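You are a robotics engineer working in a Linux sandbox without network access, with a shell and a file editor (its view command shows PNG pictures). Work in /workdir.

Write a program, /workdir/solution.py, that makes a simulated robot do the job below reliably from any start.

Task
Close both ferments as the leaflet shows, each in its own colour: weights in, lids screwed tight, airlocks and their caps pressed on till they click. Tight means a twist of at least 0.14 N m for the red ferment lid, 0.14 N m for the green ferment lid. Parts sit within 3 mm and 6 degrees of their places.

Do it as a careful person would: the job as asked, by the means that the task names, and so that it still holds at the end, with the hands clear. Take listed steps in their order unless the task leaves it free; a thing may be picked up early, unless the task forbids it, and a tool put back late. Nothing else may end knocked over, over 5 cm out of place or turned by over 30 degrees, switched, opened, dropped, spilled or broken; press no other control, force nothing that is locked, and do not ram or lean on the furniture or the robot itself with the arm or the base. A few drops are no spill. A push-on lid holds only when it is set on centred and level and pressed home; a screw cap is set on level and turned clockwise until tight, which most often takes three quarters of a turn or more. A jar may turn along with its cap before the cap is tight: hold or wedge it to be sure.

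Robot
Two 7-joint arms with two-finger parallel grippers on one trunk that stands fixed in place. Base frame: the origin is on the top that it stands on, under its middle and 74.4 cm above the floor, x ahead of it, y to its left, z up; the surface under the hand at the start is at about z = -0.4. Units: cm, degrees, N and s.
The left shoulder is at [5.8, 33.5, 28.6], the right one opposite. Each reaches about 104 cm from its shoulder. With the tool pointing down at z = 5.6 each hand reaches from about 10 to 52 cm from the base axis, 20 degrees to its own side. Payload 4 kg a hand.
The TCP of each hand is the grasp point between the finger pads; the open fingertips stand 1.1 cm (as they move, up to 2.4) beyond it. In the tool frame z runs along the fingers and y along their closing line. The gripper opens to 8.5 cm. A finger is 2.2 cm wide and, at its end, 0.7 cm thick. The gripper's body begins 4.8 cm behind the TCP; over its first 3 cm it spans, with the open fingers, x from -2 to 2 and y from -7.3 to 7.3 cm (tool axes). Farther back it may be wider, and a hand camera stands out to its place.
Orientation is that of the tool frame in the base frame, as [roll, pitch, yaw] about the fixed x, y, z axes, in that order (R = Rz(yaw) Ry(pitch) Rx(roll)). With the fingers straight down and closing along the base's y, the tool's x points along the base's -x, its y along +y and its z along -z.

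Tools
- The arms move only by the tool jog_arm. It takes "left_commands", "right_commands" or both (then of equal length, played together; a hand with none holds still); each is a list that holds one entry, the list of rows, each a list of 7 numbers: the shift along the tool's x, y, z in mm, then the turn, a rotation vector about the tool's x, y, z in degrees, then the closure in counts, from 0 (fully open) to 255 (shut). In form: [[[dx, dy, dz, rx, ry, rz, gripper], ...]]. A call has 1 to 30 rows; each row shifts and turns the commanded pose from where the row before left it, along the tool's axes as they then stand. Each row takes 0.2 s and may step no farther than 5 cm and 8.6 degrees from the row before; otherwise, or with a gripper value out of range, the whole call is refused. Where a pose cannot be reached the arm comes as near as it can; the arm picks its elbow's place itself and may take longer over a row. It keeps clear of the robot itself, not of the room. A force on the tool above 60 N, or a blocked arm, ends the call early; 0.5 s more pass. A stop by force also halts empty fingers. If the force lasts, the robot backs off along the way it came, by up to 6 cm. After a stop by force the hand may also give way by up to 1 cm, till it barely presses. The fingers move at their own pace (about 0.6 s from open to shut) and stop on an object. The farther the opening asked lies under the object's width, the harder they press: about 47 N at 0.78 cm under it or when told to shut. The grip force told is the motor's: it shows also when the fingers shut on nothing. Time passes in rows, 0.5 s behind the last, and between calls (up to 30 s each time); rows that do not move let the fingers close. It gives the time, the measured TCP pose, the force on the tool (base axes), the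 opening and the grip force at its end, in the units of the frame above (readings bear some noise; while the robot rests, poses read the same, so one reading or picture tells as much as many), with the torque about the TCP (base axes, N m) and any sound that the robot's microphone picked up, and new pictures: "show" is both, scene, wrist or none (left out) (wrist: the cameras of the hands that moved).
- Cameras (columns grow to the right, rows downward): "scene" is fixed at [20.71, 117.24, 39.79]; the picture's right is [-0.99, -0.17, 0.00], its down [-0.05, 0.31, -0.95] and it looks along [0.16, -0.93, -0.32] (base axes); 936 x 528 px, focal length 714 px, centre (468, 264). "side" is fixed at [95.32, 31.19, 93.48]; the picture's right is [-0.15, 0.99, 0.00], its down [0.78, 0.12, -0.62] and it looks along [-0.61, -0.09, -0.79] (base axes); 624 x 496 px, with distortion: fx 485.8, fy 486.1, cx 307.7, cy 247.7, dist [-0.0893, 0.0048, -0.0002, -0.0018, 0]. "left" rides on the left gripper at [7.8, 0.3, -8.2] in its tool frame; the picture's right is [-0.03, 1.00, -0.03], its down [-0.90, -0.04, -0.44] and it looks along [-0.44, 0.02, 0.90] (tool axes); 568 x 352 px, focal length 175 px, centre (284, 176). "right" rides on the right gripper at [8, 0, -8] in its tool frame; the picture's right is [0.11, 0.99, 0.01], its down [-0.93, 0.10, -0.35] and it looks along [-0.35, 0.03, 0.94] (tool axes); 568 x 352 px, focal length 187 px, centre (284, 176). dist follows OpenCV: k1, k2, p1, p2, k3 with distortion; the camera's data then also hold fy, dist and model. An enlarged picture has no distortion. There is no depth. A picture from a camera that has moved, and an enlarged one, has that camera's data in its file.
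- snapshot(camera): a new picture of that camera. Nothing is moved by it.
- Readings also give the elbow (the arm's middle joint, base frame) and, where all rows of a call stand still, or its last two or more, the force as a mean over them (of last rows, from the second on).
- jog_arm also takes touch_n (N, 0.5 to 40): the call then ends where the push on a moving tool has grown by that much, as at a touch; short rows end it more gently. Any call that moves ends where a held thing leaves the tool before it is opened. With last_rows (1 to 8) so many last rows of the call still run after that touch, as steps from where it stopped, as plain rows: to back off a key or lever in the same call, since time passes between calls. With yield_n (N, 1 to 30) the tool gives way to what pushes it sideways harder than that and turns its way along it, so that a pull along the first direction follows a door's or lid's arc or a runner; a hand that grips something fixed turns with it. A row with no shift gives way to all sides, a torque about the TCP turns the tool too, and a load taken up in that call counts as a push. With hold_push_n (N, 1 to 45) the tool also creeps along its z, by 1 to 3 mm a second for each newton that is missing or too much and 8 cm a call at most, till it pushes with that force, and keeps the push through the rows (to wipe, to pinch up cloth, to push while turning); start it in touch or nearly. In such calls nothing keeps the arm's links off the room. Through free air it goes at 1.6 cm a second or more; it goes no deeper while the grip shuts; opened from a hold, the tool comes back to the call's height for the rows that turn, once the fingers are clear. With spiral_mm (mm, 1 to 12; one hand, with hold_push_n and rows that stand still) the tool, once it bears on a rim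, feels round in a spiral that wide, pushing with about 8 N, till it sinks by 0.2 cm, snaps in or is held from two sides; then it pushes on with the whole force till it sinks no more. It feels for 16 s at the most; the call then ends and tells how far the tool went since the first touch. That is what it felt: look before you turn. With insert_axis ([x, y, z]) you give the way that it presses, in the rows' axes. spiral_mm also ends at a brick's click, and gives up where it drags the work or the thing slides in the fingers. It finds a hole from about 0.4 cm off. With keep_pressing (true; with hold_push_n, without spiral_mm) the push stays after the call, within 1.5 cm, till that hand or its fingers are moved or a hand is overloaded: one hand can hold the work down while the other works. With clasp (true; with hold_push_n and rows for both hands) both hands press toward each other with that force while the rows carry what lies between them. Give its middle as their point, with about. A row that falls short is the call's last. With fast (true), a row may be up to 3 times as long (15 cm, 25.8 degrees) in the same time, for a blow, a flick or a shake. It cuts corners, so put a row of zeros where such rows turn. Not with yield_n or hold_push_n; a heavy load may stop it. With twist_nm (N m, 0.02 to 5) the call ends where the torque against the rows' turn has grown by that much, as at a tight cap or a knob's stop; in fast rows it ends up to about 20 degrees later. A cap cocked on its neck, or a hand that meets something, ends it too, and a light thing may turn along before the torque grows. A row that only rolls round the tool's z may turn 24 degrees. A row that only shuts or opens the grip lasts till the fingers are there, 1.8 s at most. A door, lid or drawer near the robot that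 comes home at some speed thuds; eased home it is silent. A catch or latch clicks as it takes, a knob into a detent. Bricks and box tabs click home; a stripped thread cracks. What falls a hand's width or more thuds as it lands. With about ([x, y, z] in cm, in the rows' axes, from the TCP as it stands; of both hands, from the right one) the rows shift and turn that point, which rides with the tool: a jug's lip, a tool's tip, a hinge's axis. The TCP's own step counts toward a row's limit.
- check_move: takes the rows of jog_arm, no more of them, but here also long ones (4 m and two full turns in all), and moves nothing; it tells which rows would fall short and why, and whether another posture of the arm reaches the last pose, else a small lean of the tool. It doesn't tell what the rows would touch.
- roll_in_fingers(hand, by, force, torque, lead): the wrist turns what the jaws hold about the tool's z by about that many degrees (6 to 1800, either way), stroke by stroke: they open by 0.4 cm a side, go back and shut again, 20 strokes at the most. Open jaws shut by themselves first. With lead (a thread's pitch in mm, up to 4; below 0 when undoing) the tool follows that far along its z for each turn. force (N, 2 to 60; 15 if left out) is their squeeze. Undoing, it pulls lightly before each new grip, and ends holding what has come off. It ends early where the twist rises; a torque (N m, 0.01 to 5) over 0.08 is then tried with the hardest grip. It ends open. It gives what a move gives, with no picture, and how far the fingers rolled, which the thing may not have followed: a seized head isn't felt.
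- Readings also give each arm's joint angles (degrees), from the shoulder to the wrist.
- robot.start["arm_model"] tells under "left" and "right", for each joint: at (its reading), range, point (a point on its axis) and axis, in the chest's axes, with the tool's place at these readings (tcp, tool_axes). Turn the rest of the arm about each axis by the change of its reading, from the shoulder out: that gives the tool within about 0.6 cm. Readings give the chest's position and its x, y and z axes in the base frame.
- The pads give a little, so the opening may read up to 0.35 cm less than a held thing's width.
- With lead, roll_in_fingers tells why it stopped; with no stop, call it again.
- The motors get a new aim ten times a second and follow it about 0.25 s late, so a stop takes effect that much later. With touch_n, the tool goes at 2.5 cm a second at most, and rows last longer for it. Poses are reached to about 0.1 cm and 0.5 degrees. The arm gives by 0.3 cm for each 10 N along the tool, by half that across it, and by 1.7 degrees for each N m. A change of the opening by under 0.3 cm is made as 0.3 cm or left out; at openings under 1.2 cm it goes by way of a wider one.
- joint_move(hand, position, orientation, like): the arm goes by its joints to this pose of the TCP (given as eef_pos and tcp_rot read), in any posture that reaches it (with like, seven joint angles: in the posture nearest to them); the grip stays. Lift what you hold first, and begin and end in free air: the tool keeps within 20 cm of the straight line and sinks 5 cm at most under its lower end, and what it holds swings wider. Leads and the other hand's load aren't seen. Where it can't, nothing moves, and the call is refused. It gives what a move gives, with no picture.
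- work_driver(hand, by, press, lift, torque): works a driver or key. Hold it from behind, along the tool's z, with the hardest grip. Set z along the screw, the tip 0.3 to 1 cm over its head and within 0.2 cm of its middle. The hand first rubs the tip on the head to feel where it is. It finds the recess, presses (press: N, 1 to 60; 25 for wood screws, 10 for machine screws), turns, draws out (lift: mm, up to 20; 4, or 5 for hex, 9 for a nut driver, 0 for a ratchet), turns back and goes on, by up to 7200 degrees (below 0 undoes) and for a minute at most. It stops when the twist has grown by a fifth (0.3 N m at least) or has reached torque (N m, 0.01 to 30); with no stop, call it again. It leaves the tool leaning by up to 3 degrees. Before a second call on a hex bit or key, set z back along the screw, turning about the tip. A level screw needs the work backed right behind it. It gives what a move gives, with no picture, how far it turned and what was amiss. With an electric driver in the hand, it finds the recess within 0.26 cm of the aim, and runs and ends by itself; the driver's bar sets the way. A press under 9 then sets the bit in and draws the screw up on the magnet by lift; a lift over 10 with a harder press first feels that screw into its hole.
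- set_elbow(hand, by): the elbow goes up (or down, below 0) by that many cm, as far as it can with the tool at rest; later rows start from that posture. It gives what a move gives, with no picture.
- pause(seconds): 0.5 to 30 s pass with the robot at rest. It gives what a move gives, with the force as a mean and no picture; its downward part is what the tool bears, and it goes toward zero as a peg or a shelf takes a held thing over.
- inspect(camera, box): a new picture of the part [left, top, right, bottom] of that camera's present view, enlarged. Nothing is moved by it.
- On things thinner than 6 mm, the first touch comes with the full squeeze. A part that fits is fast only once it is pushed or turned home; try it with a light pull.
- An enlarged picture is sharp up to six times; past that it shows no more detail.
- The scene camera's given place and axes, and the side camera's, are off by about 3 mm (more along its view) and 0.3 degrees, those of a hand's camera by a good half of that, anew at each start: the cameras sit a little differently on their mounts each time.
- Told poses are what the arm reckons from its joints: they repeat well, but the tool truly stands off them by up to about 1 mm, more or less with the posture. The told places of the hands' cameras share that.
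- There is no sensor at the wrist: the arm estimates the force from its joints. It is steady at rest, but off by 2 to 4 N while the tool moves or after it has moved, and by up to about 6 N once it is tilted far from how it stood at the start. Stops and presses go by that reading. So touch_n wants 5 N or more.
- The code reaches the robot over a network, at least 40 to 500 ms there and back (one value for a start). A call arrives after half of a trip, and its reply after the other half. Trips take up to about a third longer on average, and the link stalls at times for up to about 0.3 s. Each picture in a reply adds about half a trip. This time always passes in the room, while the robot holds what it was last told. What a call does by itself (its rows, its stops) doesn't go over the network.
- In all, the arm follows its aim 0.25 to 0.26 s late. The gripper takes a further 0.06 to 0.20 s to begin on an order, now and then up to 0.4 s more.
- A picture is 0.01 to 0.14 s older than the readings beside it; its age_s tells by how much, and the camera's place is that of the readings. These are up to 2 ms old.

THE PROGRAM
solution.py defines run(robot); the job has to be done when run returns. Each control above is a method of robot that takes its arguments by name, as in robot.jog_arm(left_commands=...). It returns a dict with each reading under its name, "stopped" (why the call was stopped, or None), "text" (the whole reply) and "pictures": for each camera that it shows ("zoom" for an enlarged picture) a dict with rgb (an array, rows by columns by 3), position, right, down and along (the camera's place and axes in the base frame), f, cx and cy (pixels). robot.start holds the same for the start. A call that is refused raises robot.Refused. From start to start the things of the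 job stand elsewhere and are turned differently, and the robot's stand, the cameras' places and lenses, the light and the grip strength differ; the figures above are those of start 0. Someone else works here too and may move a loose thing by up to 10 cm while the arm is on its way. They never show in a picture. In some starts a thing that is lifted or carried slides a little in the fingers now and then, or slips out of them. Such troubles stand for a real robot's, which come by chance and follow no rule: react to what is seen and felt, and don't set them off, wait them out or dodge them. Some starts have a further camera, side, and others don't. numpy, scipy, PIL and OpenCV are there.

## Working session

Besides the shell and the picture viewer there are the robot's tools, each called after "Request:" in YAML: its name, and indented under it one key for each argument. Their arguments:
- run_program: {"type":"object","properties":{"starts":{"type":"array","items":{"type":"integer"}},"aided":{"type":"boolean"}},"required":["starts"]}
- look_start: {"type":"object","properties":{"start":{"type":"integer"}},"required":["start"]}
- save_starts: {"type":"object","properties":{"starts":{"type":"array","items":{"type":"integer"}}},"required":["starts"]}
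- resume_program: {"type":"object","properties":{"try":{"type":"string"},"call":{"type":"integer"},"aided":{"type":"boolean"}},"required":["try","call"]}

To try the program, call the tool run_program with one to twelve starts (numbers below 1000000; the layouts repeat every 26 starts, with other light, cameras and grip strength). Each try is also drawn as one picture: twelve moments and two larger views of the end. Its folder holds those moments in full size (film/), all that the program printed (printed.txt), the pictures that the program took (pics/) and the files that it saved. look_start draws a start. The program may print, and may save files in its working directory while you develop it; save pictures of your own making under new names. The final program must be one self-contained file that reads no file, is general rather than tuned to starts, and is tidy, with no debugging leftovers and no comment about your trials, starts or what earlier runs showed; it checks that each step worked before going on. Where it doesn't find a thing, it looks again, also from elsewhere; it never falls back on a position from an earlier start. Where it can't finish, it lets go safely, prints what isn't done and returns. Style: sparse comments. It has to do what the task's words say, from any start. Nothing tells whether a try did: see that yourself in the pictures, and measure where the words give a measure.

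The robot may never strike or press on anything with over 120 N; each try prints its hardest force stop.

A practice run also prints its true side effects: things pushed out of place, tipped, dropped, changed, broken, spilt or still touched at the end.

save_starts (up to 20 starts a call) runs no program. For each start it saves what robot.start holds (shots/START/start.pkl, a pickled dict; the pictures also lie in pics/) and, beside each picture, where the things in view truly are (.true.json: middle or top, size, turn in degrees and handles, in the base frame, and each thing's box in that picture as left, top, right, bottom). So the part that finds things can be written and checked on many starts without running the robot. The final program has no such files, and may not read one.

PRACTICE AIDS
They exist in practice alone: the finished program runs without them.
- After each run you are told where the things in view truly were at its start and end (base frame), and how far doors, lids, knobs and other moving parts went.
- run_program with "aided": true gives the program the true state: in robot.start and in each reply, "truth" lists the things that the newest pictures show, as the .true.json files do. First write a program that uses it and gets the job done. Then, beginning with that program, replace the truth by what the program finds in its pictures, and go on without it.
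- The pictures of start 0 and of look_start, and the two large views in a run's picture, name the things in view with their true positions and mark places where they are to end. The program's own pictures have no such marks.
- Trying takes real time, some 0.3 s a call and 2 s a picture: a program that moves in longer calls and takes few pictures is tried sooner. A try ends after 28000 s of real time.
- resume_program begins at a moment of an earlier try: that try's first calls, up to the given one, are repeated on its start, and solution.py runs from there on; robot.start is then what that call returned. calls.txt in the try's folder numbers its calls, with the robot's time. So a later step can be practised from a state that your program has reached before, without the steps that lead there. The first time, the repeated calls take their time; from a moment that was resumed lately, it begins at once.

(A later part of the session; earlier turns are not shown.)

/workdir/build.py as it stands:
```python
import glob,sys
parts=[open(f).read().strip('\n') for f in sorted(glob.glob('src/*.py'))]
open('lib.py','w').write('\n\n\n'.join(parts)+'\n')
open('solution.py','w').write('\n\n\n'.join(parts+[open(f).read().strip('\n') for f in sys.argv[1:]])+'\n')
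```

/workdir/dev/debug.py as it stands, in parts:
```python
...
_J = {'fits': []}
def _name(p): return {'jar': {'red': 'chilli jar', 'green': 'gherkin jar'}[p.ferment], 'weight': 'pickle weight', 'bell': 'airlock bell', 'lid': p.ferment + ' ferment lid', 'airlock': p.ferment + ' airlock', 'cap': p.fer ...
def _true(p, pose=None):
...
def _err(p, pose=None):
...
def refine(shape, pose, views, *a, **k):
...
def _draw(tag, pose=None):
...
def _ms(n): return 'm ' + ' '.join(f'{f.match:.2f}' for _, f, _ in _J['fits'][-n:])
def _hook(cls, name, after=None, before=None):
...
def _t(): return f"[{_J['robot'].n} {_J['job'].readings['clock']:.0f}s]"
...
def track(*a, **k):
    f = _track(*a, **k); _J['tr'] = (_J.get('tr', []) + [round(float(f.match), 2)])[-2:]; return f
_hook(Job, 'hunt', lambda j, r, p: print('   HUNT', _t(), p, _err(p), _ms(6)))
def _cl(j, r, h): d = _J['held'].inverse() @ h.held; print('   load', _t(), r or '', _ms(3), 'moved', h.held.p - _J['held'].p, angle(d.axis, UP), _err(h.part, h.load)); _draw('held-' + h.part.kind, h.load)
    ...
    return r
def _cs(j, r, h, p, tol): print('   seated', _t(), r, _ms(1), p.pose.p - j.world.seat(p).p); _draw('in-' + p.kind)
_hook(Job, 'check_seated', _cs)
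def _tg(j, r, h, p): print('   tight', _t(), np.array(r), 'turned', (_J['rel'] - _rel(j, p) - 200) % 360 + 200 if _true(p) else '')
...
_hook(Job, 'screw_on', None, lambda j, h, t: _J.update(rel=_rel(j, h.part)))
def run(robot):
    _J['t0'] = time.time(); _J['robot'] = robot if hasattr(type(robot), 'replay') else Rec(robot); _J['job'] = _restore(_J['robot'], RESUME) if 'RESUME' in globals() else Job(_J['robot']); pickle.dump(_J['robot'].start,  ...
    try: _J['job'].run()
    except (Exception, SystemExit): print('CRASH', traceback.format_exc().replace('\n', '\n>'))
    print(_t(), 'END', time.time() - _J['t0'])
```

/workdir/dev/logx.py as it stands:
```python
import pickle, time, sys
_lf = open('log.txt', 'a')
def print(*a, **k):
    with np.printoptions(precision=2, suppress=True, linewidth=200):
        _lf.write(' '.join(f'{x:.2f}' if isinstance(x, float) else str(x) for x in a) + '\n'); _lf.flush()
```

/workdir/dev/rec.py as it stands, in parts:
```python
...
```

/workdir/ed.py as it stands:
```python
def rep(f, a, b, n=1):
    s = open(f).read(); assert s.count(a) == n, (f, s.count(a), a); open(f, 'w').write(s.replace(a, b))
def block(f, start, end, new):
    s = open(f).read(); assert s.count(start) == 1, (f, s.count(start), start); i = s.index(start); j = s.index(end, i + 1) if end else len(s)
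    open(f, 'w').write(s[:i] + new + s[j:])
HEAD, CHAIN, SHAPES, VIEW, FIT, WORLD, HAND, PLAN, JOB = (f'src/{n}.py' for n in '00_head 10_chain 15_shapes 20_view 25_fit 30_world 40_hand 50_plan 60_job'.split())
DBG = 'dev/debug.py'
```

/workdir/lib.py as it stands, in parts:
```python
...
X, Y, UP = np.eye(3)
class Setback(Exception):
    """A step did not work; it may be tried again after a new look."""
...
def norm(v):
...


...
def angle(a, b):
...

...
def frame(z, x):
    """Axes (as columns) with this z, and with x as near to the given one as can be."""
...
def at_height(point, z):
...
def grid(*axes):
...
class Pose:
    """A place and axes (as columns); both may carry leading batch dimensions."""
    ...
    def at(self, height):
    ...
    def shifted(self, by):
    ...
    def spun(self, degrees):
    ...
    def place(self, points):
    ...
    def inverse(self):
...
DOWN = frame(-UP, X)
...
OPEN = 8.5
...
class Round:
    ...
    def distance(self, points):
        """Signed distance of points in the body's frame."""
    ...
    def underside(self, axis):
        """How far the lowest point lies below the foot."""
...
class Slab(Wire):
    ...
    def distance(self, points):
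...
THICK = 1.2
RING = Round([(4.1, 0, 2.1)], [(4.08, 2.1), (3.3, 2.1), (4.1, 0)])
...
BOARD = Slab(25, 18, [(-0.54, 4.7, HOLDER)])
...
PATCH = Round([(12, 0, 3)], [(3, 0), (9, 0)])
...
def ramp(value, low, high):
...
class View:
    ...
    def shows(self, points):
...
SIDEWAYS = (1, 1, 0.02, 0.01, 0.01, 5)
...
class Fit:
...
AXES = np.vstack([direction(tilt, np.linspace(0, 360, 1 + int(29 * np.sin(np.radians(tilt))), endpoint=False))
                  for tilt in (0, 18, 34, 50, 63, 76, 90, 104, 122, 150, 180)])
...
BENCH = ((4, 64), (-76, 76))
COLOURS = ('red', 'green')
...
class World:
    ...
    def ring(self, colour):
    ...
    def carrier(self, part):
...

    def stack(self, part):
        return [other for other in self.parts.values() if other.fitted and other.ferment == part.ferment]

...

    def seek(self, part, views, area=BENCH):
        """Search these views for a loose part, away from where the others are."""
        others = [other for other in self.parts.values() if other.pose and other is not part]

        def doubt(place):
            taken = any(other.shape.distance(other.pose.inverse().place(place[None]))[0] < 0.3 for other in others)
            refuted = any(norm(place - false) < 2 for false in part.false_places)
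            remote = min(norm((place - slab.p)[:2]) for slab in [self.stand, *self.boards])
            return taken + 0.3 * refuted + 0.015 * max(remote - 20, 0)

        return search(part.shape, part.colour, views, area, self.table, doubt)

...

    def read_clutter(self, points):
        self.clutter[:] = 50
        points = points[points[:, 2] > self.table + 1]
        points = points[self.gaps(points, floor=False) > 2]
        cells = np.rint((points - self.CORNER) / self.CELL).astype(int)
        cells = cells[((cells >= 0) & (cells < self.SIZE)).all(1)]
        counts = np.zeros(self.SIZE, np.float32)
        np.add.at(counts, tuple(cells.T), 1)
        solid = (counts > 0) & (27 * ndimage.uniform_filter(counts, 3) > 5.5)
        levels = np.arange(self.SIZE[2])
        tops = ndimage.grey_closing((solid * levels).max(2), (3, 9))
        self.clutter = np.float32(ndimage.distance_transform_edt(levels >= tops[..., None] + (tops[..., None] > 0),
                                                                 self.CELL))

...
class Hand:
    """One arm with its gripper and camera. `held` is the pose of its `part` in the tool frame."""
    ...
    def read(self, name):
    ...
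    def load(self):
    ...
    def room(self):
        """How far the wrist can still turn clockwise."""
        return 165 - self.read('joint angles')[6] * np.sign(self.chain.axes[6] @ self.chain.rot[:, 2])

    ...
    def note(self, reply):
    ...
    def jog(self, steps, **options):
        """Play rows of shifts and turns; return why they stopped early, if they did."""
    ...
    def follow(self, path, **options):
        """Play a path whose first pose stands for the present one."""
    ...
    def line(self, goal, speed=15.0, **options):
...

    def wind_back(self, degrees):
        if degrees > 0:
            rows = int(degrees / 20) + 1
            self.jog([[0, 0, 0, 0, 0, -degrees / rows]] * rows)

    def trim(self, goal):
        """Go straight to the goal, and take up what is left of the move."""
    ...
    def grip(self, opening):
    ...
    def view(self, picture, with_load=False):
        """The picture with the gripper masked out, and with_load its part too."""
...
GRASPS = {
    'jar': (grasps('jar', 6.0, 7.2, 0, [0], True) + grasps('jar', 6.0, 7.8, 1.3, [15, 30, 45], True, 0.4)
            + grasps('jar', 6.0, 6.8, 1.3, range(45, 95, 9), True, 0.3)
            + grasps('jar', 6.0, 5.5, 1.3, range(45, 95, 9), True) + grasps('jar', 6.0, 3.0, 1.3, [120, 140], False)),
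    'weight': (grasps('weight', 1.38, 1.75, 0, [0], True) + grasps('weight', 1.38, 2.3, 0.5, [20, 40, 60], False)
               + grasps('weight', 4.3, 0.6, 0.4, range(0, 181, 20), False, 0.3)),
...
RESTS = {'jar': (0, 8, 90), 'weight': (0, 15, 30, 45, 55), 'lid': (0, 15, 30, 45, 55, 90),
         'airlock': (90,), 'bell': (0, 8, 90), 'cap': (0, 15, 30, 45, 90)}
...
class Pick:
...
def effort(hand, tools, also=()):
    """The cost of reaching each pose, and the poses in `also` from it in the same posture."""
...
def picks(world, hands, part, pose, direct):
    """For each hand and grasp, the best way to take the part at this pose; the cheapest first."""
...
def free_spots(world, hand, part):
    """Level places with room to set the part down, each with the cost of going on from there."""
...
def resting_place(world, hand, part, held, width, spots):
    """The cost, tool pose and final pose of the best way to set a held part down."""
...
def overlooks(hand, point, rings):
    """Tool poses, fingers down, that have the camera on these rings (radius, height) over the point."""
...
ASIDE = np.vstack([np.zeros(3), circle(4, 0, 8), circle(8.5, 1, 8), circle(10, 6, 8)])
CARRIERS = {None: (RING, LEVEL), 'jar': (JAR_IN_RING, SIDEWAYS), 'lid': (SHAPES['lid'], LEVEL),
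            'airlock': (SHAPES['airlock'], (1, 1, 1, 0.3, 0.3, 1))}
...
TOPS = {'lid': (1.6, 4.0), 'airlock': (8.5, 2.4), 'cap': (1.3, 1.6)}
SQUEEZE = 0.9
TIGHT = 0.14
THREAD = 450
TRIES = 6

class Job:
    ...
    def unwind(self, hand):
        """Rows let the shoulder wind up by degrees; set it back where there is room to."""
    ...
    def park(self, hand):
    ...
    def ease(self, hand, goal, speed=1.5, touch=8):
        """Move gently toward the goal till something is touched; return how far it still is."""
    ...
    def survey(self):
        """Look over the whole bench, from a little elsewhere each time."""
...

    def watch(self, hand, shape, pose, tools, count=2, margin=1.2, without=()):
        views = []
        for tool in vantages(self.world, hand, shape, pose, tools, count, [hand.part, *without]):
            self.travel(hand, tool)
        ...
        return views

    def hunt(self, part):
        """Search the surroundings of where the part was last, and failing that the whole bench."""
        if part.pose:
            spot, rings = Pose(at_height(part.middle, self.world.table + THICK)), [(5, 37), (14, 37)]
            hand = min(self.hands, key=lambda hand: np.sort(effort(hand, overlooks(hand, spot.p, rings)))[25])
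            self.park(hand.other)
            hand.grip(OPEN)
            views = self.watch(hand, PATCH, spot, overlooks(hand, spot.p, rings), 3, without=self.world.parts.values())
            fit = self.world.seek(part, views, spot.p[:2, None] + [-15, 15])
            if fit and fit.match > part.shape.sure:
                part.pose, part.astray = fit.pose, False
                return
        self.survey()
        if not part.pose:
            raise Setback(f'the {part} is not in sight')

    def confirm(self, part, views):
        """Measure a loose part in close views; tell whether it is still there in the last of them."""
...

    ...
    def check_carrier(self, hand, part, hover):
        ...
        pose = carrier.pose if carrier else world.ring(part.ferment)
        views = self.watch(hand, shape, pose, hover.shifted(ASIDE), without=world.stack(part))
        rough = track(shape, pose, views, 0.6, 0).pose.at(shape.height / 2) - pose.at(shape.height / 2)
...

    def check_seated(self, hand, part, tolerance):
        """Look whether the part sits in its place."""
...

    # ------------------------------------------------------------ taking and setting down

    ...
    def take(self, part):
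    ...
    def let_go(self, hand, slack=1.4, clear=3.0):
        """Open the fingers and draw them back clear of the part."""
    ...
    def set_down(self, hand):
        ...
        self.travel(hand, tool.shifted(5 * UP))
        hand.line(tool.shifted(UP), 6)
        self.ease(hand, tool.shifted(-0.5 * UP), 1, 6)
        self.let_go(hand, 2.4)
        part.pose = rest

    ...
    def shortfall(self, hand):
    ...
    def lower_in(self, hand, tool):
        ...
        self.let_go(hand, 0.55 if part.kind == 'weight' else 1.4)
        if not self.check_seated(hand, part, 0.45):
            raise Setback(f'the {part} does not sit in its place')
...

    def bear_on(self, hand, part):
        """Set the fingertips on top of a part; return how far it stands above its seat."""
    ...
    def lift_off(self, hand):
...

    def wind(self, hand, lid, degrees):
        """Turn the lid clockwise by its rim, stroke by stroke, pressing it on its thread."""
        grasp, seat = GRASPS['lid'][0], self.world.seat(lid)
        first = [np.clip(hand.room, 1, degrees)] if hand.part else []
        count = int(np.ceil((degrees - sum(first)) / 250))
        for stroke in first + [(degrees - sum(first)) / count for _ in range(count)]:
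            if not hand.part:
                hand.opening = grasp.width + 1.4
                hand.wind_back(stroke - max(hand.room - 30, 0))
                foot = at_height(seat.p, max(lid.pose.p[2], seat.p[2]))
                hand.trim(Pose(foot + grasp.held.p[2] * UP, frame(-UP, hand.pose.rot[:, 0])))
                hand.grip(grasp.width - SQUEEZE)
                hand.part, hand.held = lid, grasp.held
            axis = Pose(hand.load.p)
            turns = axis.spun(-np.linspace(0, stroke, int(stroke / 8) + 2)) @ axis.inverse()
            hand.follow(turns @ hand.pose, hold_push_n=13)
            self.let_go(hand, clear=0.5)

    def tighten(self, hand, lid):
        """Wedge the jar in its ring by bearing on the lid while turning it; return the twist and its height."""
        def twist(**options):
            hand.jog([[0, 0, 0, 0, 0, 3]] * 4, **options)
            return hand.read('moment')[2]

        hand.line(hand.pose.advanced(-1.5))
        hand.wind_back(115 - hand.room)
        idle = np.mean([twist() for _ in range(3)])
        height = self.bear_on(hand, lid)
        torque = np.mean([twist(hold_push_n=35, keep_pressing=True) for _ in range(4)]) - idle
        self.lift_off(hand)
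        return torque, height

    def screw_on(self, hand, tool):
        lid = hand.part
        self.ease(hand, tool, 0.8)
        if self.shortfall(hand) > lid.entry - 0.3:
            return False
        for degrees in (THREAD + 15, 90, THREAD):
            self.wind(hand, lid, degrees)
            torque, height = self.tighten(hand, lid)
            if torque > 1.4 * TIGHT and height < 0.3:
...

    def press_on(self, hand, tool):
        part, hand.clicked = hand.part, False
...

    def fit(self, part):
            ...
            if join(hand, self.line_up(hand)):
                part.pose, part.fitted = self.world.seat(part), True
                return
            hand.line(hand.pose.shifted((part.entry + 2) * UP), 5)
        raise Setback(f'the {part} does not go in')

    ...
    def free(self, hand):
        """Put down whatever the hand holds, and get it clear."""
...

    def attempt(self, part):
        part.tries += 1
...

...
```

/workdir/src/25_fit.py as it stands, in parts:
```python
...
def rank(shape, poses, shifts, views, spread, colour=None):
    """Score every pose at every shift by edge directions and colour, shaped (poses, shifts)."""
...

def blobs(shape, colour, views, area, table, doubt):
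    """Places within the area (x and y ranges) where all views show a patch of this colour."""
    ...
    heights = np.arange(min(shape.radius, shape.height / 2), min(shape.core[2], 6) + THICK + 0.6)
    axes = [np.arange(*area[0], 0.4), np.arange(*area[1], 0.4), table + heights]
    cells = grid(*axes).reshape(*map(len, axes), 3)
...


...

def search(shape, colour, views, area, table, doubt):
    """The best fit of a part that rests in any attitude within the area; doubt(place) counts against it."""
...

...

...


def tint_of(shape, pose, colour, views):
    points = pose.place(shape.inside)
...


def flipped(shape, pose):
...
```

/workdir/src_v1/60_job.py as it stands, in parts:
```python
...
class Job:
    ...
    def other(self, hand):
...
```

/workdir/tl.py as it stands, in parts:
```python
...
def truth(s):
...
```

```bash
cd /workdir; grep -h ' end open\|seated' runs/018*/log.txt | cut -c1-70 | tr -s ' ' | paste - - - ; grep -h 'confirm.*open' runs/018*/log.txt | sed 's/.*open/open/' | paste - - - - - -; cat > tmp/e.py <<'EOF'
from ed import *
rep(FIT, '''def blobs(shape, colour, views, area, table, doubt):''', '''def blobs(shape, colour, views, area, floor, doubt):''')
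rep(FIT, "0.4), table + heights]", "0.4), floor + heights]")
block(FIT, "def search(", "def tint_of(", '''def search(shape, colour, views, area, floor, doubt):
    """Scored fits of a part that rests in any attitude on the floor, or a board higher, within the area."""
    axes, steps = np.tile(AXES, (2, 1)), np.linspace(-1, 1, 9) * (0.8 + 0.1 * shape.height)
    shifts, guesses = grid(steps, steps, [0]), []
    for spot in blobs(shape, colour, views, area, floor, doubt):
        near = sorted((view for view in views if view.shows(spot)), key=lambda view: norm(view.eye - spot))[:4]
        feet = spot - np.mean(shape.core[1:]) * axes
        feet[:, 2] = floor + shape.underside(axes) + np.repeat([0, THICK], len(AXES))
        poses = Pose(feet, frame(axes, [0.3, 0.4, 0.5]))
        score = rank(shape, poses, shifts, near, 0.5 * steps[5], colour)
        best = score.max(1) + 0.04 * (axes[:, 2] > 0.99) - 0.05 * (axes[:, 2] < -0.4)
        for _ in range(3):
            i = best.argmax()
            guesses.append((best[i] - doubt(spot), poses[i].shifted(shifts[score[i].argmax()]), near))
            best[angle(axes, axes[i]) < 20] = -np.inf
    for _, pose, near in sorted(guesses, key=lambda guess: -guess[0])[:8]:
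        fit = track(shape, pose, near)
        if shape.bore and fit.pose.axis[2] < 0:
            fit.pose = flipped(shape, fit.pose)
        tint = tint_of(shape, fit.pose, colour, near)
        if tint > 0.25:
            yield fit.match + 0.2 * min(tint, 0.8) - 0.1 * (fit.pose.axis[2] < -0.2), fit


''')
block(WORLD, "    def seek(", "    def read_clutter(", '''    def perches(self):
        """The tops of what is on the stand, where a falling part may come to rest."""
        for colour in COLOURS:
            tops = [part.pose.at(part.shape.height) for part in self.stack(colour)]
            yield max([self.ring(colour).at(RING.height), *tops], key=lambda top: top[2])

    def sinking(self, shape, pose):
        """How deep a part at this pose would be in the table or a board."""
        cloud = pose.place(shape.cloud)
        depths = [-BOARD.distance(board.inverse().place(cloud)).min() for board in self.boards]
        return max(self.table - cloud[:, 2].min(), *depths, 0)

    def seek(self, part, views, area=BENCH):
        """Search these views for a loose part, away from where the others are."""
        shape, others = part.shape, [other for other in self.parts.values() if other.pose and other is not part]

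        def doubt(place):
            taken = any(other.shape.distance(other.pose.inverse().place(place[None]))[0] < 0.1 for other in others)
            refuted = any(norm(place - false) < 2 for false in part.false_places)
            remote = min(norm((place - slab.p)[:2]) for slab in [self.stand, *self.boards])
            return taken + 0.3 * refuted + 0.015 * max(remote - 20, 0) * (not part.tries)

        def merit(result):
            score, fit = result
            return score - doubt(fit.pose.at(shape.height / 2)) - 0.15 * ramp(self.sinking(shape, fit.pose), 0.3, 0.6)

        zones = [(area, self.table)]
        if part.tries:
            zones += [(top[:2, None] + [-5, 5], top[2] - THICK) for top in self.perches()]
        results = [result for zone in zones for result in search(shape, part.colour, views, *zone, doubt)]
        return max(results, key=merit)[1] if results else None

    def read_parts(self, views):
        loose = [part for part in self.parts.values() if not part.fitted]
        for part in loose:
            part.pose = None
        for kind in ('lid', 'weight', 'cap', 'jar', 'airlock', 'bell'):
            pair = [part for part in loose if part.kind == kind]
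            for part in pair:
                fit = self.seek(part, views)
                part.pose = fit.pose if fit and fit.match > 0.75 * part.shape.sure else None
            if len(pair) == 2 and all(part.colour == 'pale' and part.pose for part in pair):
                first, second = pair
                if (first.pose.p - second.pose.p) @ (self.ring(first.ferment).p - self.ring(second.ferment).p) < 0:
                    first.pose, second.pose = second.pose, first.pose
        for part in loose:
            part.astray = not part.pose or part.pose.axis[2] < -0.2

''')
rep(WORLD, """    def stack(self, part):
        return [other for other in self.parts.values() if other.fitted and other.ferment == part.ferment]""", """    def stack(self, colour):
        return [part for part in self.parts.values() if part.fitted and part.ferment == colour]""")
s=open(JOB).read().replace("stack(part)", "stack(part.ferment)"); open(JOB,'w').write(s)
rep(HAND, '''    def wind_back(self, degrees):
        if degrees > 0:
            rows = int(degrees / 20) + 1
            self.jog([[0, 0, 0, 0, 0, -degrees / rows]] * rows)
''', '''    def wind_back(self, room):
        for _ in range(2):
            if (back := room - self.room) > 10:
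                rows = int(back / 20) + 1
                self.jog([[0, 0, 0, 0, 0, -back / rows]] * rows)
''')
rep(HAND, "return 165 - self", "return 160 - self")
block(JOB, "    def hunt(", "    def confirm(", '''    def hunt(self, part):
        """Search the surroundings of where the part was last, and failing that the whole bench."""
        if part.pose:
            spot, rings = Pose(at_height(part.middle, self.world.table + THICK)), [(5, 39), (14, 39)]
            hand = self.onlooker(spot.p, rings)
            views = self.watch(hand, PATCH, spot, overlooks(hand, spot.p, rings), 3, without=self.world.parts.values())
            fit = self.world.seek(part, views, spot.p[:2, None] + [-17, 17])
            if fit and fit.match > part.shape.sure:
                part.pose, part.astray = fit.pose, False
                return
        self.survey()
        if not part.pose:
            raise Setback(f'the {part} is not in sight')

''')
rep(JOB, "    def watch(self,", '''    def onlooker(self, point, rings):
        """The hand that looks most easily at this point, open and with the other out of its way."""
        hand = min(self.hands, key=lambda hand: np.sort(effort(hand, overlooks(hand, point, rings)))[25])
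        self.park(hand.other)
        hand.grip(OPEN)
        return hand

    def watch(self,''')
block(JOB, "    def check_seated(", "    # ------------------------------------------------------------ taking", '''    def is_seated(self, hand, part):
        shape, seat = part.shape, self.world.seat(part)
        hand.grip(OPEN)
        tools = overlooks(hand, seat.at(shape.height), OVER_SEAT)
        views = self.watch(hand, shape, seat, tools, without=[part, *self.world.stack(part.ferment)])
        fit = refine(shape, seat, views, SIDEWAYS)
        if fit.match < 0.75 * shape.sure or norm(fit.pose.p - seat.p) > 0.45:
            return False
        part.pose = fit.pose
        return True

''')
rep(JOB, "CARRIERS = ", "OVER_SEAT = ((3.5, 15), (5, 22))\nCARRIERS = ")
rep(JOB, "self.check_seated(hand, part, 0.45)", "self.is_seated(hand, part)")
rep(JOB, """        hand.line(tool.shifted(UP), 6)
        self.ease(hand, tool.shifted(-0.5 * UP), 1, 6)
""", """        if self.ease(hand, tool.shifted(0.7 * UP), 2.5) < 0.3:
            self.ease(hand, tool.shifted(-0.5 * UP), 1, 6)
""")
block(JOB, "    def wind(", "    def press_on(", '''    def wind(self, hand, lid, degrees):
        """Turn the lid clockwise by its rim, stroke by stroke, pressing it on its thread."""
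        grasp, seat = GRASPS['lid'][0], self.world.seat(lid)
        first = [np.clip(hand.room, 1, min(degrees, STROKE))] if hand.part else []
        count = int(np.ceil((degrees - sum(first)) / STROKE))
        for stroke in first + [(degrees - sum(first)) / count for _ in range(count)]:
            if not hand.part:
                hand.grip(grasp.width + 1.4)
                hand.wind_back(stroke + 20)
                self.unwind(hand)
                foot = at_height(seat.p, max(lid.pose.p[2], seat.p[2]))
                hand.trim(Pose(foot + grasp.held.p[2] * UP, frame(-UP, hand.pose.rot[:, 0])))
                hand.grip(grasp.width - SQUEEZE)
                hand.part, hand.held = lid, grasp.held
            axis = Pose(hand.load.p)
            turns = axis.spun(-np.linspace(0, stroke, int(stroke / 8) + 2)) @ axis.inverse()
            hand.follow(turns @ hand.pose, hold_push_n=13)
            self.let_go(hand, clear=2.5)

    def tighten(self, hand, lid):
        """Wedge the jar in its ring by bearing on the lid while turning it; return the twist and its height."""
        def twist(**options):
            hand.jog([[0, 0, 0, 0, 0, 3]] * 4, **options)
            return hand.read('moment')[2]

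        hand.wind_back(190)
        self.unwind(hand)
        idle = np.mean([twist() for _ in range(4)])
        height, torques = self.bear_on(hand, lid), [0]
        for _ in range(10):
            torque = twist(hold_push_n=35, keep_pressing=True) - idle
            if hand.read('contact_force')[2] > 25:
                torques.append(torque)
            if len(torques) > 4 and np.mean(torques[-3:]) > 1.8 * TIGHT:
                break
        self.lift_off(hand)
        return np.mean(torques[-3:]), height

    def screw_on(self, hand, tool):
        lid = hand.part
        self.ease(hand, tool, 0.8)
        if self.shortfall(hand) > lid.entry - 0.3:
            return False
        for degrees, margin, leeway in ((THREAD + 15, 1.5, 0.3), (STROKE, 1.25, 0.4), (THREAD, 1, 0.55)):
            with contextlib.suppress(Setback):
                self.wind(hand, lid, degrees)
                torque, height = self.tighten(hand, lid)
                if torque > margin * TIGHT and height < leeway:
                    return True
        lid.tries = TRIES
        raise Setback(f'the {lid} does not come tight')

''')
rep(JOB, "THREAD = 450\n", "THREAD, STROKE = 450, 250\n")
block(JOB, "    def attempt(", "def run(robot)", '''    def fell_in(self, part):
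        """Whether a part that only has to lie in its place has got there by itself."""
        seat = self.world.seat(part)
        if part.kind in TOPS or not part.pose or norm((part.middle - seat.p)[:2]) > 2:
            return False
        return self.is_seated(self.onlooker(seat.at(part.shape.height), OVER_SEAT), part)

    def attempt(self, part):
        after_survey = self.lost
        try:
            if self.lost:
                self.survey()
            if not self.fell_in(part):
                if part.astray:
                    self.hunt(part)
                self.fit(part)
            part.pose, part.fitted = self.world.seat(part), True
        except (Setback, self.robot.Refused) as setback:
            print(f'Setback: {setback}.')
            part.tries, part.astray = part.tries + 1, True
            for hand in self.hands:
                self.free(hand)
            if isinstance(setback, Lost):
                self.lost = True
                if after_survey and part.kind == 'weight':
                    self.world.carrier(part).fitted = False

    def next_part(self):
        undone = [part for part in self.world.parts.values() if not part.fitted]
        given_up = {part.ferment for part in undone if part.tries >= TRIES}
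        return next((part for part in undone if part.ferment not in given_up), None)

    def review(self, cap):
        """See that a finished ferment still stands with its cap on."""
        with contextlib.suppress(Setback, self.robot.Refused):
            cap.fitted = cap.fitted and self.is_seated(self.onlooker(cap.middle, OVER_SEAT), cap)

    def run(self):
        while part := self.next_part():
            self.attempt(part)
        for colour in COLOURS:
            self.review(self.world.parts[colour, 'cap'])
        for hand in self.hands:
            with contextlib.suppress(Setback, self.robot.Refused):
                self.park(hand)
        undone = [str(part) for part in self.world.parts.values() if not part.fitted]
        print(f"Not done: {', '.join(undone)}." if undone else 'Both ferments are closed.')


''')
rep(JOB, """                part.pose, part.fitted = self.world.seat(part), True
                return
""", """                return
""")
rep(DBG, "def _cs(j, r, h, p, tol):", "def _cs(j, r, h, p):")
rep(DBG, "'check_seated'", "'is_seated'")
rep(DBG, "_hook(Job, 'hunt', lambda j, r, p: print('   HUNT', _t(), p, _err(p), _ms(6)))", """_hook(Job, 'hunt', lambda j, r, p: print('   HUNT', _t(), p, _err(p)))
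def _sk(w, f, p, views, area=None):
    if area is None: return
    print('   seek', f and (_err(p, f.pose), round(float(f.match), 2)), [(t['centre'], t['tilt']) for t in _J['robot'].truth.get(_name(p), [])])
    _J['fits'].append((p.shape, f or Fit(p.pose, 0), views)); _J.update(part=p, prior=p.pose); _draw('seek-' + p.kind)
_hook(World, 'seek', _sk)""")
EOF
./e
cat > dev/drop.py <<'EOF'
_rng = np.random.default_rng(abs(hash(os.getcwd())) % 1000); _dropped = set(); _follow = Hand.follow
def _fd(h, path, **k):
    p = h.part
    if p and p not in _dropped and not k and len(path.p) > 6:
        _dropped.add(p); i = _rng.integers(2, len(path.p) - 3)
        s = path[:i + 3]; s = Pose(np.vstack([h.pose.p, s.p[1:-1]]), np.concatenate([[h.pose.rot], s.rot[1:-1]])).inverse() @ s[1:]
        rows = np.c_[10 * s.p, Rotation.from_matrix(s.rot).as_rotvec(degrees=True), np.full(len(s.p), round(255 * (1 - h.opening / OPEN)))]; rows[-3:, 6] = round(255 * max(1 - (h.width + 2.5) / OPEN, 0))
        r = h.robot.jog_arm(**{h.side + '_commands': [[[*x[:6], int(x[6])] for x in rows.tolist()]]}); h.opening = min(h.width + 2.5, OPEN); print('   FORCED DROP', _t(), path.p[i])
        h.note(dict(r, text='left the tool'))
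    return _follow(h, path, **k)
Hand.follow = _fd
EOF
cat > dev/flip.py <<'EOF'
def _flip_run(j):
    j.survey(); keep = dict(RESTS); _cp = choose_pick
    def staged(world, hands, part):
        spots = free_spots(world, hands[0], part); best = Pick(None, None, None, 0, 60)
        for k in picks(world, hands, part, part.pose, False):
            c, _, k.rest = resting_place(world, k.hand, part, k.grasp.held, k.grasp.width, spots); k.cost += c; best = min(best, k)
        if not best.hand: raise Setback('no staging')
        return best
    for key in FLIPS:
        p = j.world.parts[key]; _J['part'] = p; print(_t(), 'FLIP', p)
        for step in range(7):
            try:
                if p.astray: j.hunt(p)
                t = _true(p)['tilt']
                if step < 2: RESTS[p.kind] = (90,) if t < 60 else (140, 160) if p.kind != 'bell' else (175,); globals()['choose_pick'] = staged
                else:
                    RESTS.update(keep); globals()['choose_pick'] = _cp
                    if step == 2: print('   NOW', t)
                    if t < 10: print('   RIGHTED'); break
                k = j.take(p)
                if not k.rest: print('   DIRECT')
                j.set_down(k.hand); print('   DOWN', _err(p))
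                p.astray = step < 2
            except Setback as e:
                print('Setback', e); RESTS.update(keep); p.astray = True
                for h in j.hands: j.free(h)
if os.getcwd().endswith(FLIPSTART): Job.run = _flip_run; Hand.follow = _follow
EOF
echo "FLIPSTART=('start19',); FLIPS=[('red','cap'),('red','lid'),('red','weight'),('green','cap'),('green','lid'),('green','bell')]" > dev/cfg.py
python3 build.py dev/logx.py dev/rec.py dev/debug.py dev/cfg.py dev/drop.py dev/flip.py; timeout 500 ./py tmp/t5.py 1 4 14
```

```text
 seated [123 174s] True m 0.53 [0.21 0.03 0.01]	 seated [159 231s] True m 0.65 [ 0.04 -0.06 -0.02]	 seated [195 282s] True m 0.76 [0.09 0.03 0.02]
 seated [251 351s] True m 0.78 [ 0.13 -0.09 0.01]	 seated [607 920s] True m 0.61 [-0.14 -0.1 -0. ]	 seated [642 967s] True m 0.64 [-0.17 0.2 -0. ]
 seated [115 149s] True m 0.71 [-0.03 -0.02 -0.01]	 seated [148 197s] True m 0.66 [ 0.03 -0.08 -0.02]	 seated [188 250s] True m 0.73 [-0.02 -0.11 0.02]
 seated [233 312s] True m 0.75 [ 0.02 -0.03 0.01]	 seated [474 694s] True m 0.65 [ 0.03 0.11 -0. ]	 seated [510 748s] True m 0.69 [-0.06 0.1 -0. ]
 seated [130 207s] True m 0.69 [ 0.08 -0.11 0.03]	 seated [166 265s] True m 0.60 [-0.02 -0.01 -0.02]	 seated [197 306s] True m 0.67 [-0.17 -0.31 0.02]
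 seated [250 384s] True m 0.78 [-0.08 0.16 0.01]	 seated [496 811s] True m 0.66 [-0.25 -0.13 0. ]	 end open 0.50 m 0.85 0.66
 end open 0.13 m 0.73 0.74	 seated [530 867s] True m 0.71 [-0.09 -0.17 0. ]	
open -0.15 m 0.66 0.82	open -0.19 m 0.61 0.82	open -0.10 m 0.55 0.77	open -0.13 m 0.55 0.75	open -0.06 m 0.59 0.78	open -0.24 m 0.64 0.89
open -0.21 m 0.63 0.85	open 0.05 m 0.61 0.86	open -0.07 m 0.62 0.83	open -0.12 m 0.61 0.83	open -0.21 m 0.65 0.87	open 0.12 m 0.66 0.83
open -0.14 m 0.60 0.81	open 0.02 m 0.61 0.81	open 0.01 m 0.51 0.75	open -0.24 m 0.57 0.83		
unused: [] long: [] lines 1803
1 5s 34s 2 True [-0.03 -0.07 -0.09] green ferment's weight e1.22 176/0;
4 5s 28s 2 True [ 0.    0.12 -0.05] red ferment's cap e0.14 27/31;
14 5s 35s 2 True [0.03 0.09 0.07] green ferment's jar e1.18 179/0;
```

```bash
cd /workdir && ls && ls runs | tail -20 && wc -l src/* && cat dev/cfg.py dev/drop.py dev/flip.py
```

```text
build.py
data
dev
e
ed.py
lg.sh
lib.py
log.txt
mont.py
pics
py
runs
shots
sm.sh
solution.py
src
src_v1
src_v2
start0
tl.py
tmp
010_start10
010_start14
010_start15
010_start18
010_start33
010_start37
011_start0
011_start10
012_start10
013_start10
013_start13
014_start10
015_start10
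016_start10
017_start0
017_start16
017_start17
018_start1
018_start16
018_start17
  145 src/00_head.py
  106 src/10_chain.py
  130 src/15_shapes.py
  122 src/20_view.py
  260 src/25_fit.py
  187 src/30_world.py
  154 src/40_hand.py
  230 src/50_plan.py
  453 src/60_job.py
 1787 total
FLIPSTART=('start19',); FLIPS=[('red','cap'),('red','lid'),('red','weight'),('green','cap'),('green','lid'),('green','bell')]
_rng = np.random.default_rng(abs(hash(os.getcwd())) % 1000); _dropped = set(); _follow = Hand.follow
def _fd(h, path, **k):
    p = h.part
    if p and p not in _dropped and not k and len(path.p) > 6:
        _dropped.add(p); i = _rng.integers(2, len(path.p) - 3)
        s = path[:i + 3]; s = Pose(np.vstack([h.pose.p, s.p[1:-1]]), np.concatenate([[h.pose.rot], s.rot[1:-1]])).inverse() @ s[1:]
        rows = np.c_[10 * s.p, Rotation.from_matrix(s.rot).as_rotvec(degrees=True), np.full(len(s.p), round(255 * (1 - h.opening / OPEN)))]; rows[-3:, 6] = round(255 * max(1 - (h.width + 2.5) / OPEN, 0))
        r = h.robot.jog_arm(**{h.side + '_commands': [[[*x[:6], int(x[6])] for x in rows.tolist()]]}); h.opening = min(h.width + 2.5, OPEN); print('   FORCED DROP', _t(), path.p[i])
        h.note(dict(r, text='left the tool'))
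    return _follow(h, path, **k)
Hand.follow = _fd
def _flip_run(j):
    j.survey(); keep = dict(RESTS); _cp = choose_pick
    def staged(world, hands, part):
        spots = free_spots(world, hands[0], part); best = Pick(None, None, None, 0, 60)
        for k in picks(world, hands, part, part.pose, False):
            c, _, k.rest = resting_place(world, k.hand, part, k.grasp.held, k.grasp.width, spots); k.cost += c; best = min(best, k)
        if not best.hand: raise Setback('no staging')
        return best
    for key in FLIPS:
        p = j.world.parts[key]; _J['part'] = p; print(_t(), 'FLIP', p)
        for step in range(7):
            try:
                if p.astray: j.hunt(p)
                t = _true(p)['tilt']
                if step < 2: RESTS[p.kind] = (90,) if t < 60 else (140, 160) if p.kind != 'bell' else (175,); globals()['choose_pick'] = staged
                else:
                    RESTS.update(keep); globals()['choose_pick'] = _cp
                    if step == 2: print('   NOW', t)
                    if t < 10: print('   RIGHTED'); break
                k = j.take(p)
                if not k.rest: print('   DIRECT')
                j.set_down(k.hand); print('   DOWN', _err(p))
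                p.astray = step < 2
            except Setback as e:
                print('Setback', e); RESTS.update(keep); p.astray = True
                for h in j.hands: j.free(h)
if os.getcwd().endswith(FLIPSTART): Job.run = _flip_run; Hand.follow = _follow
```

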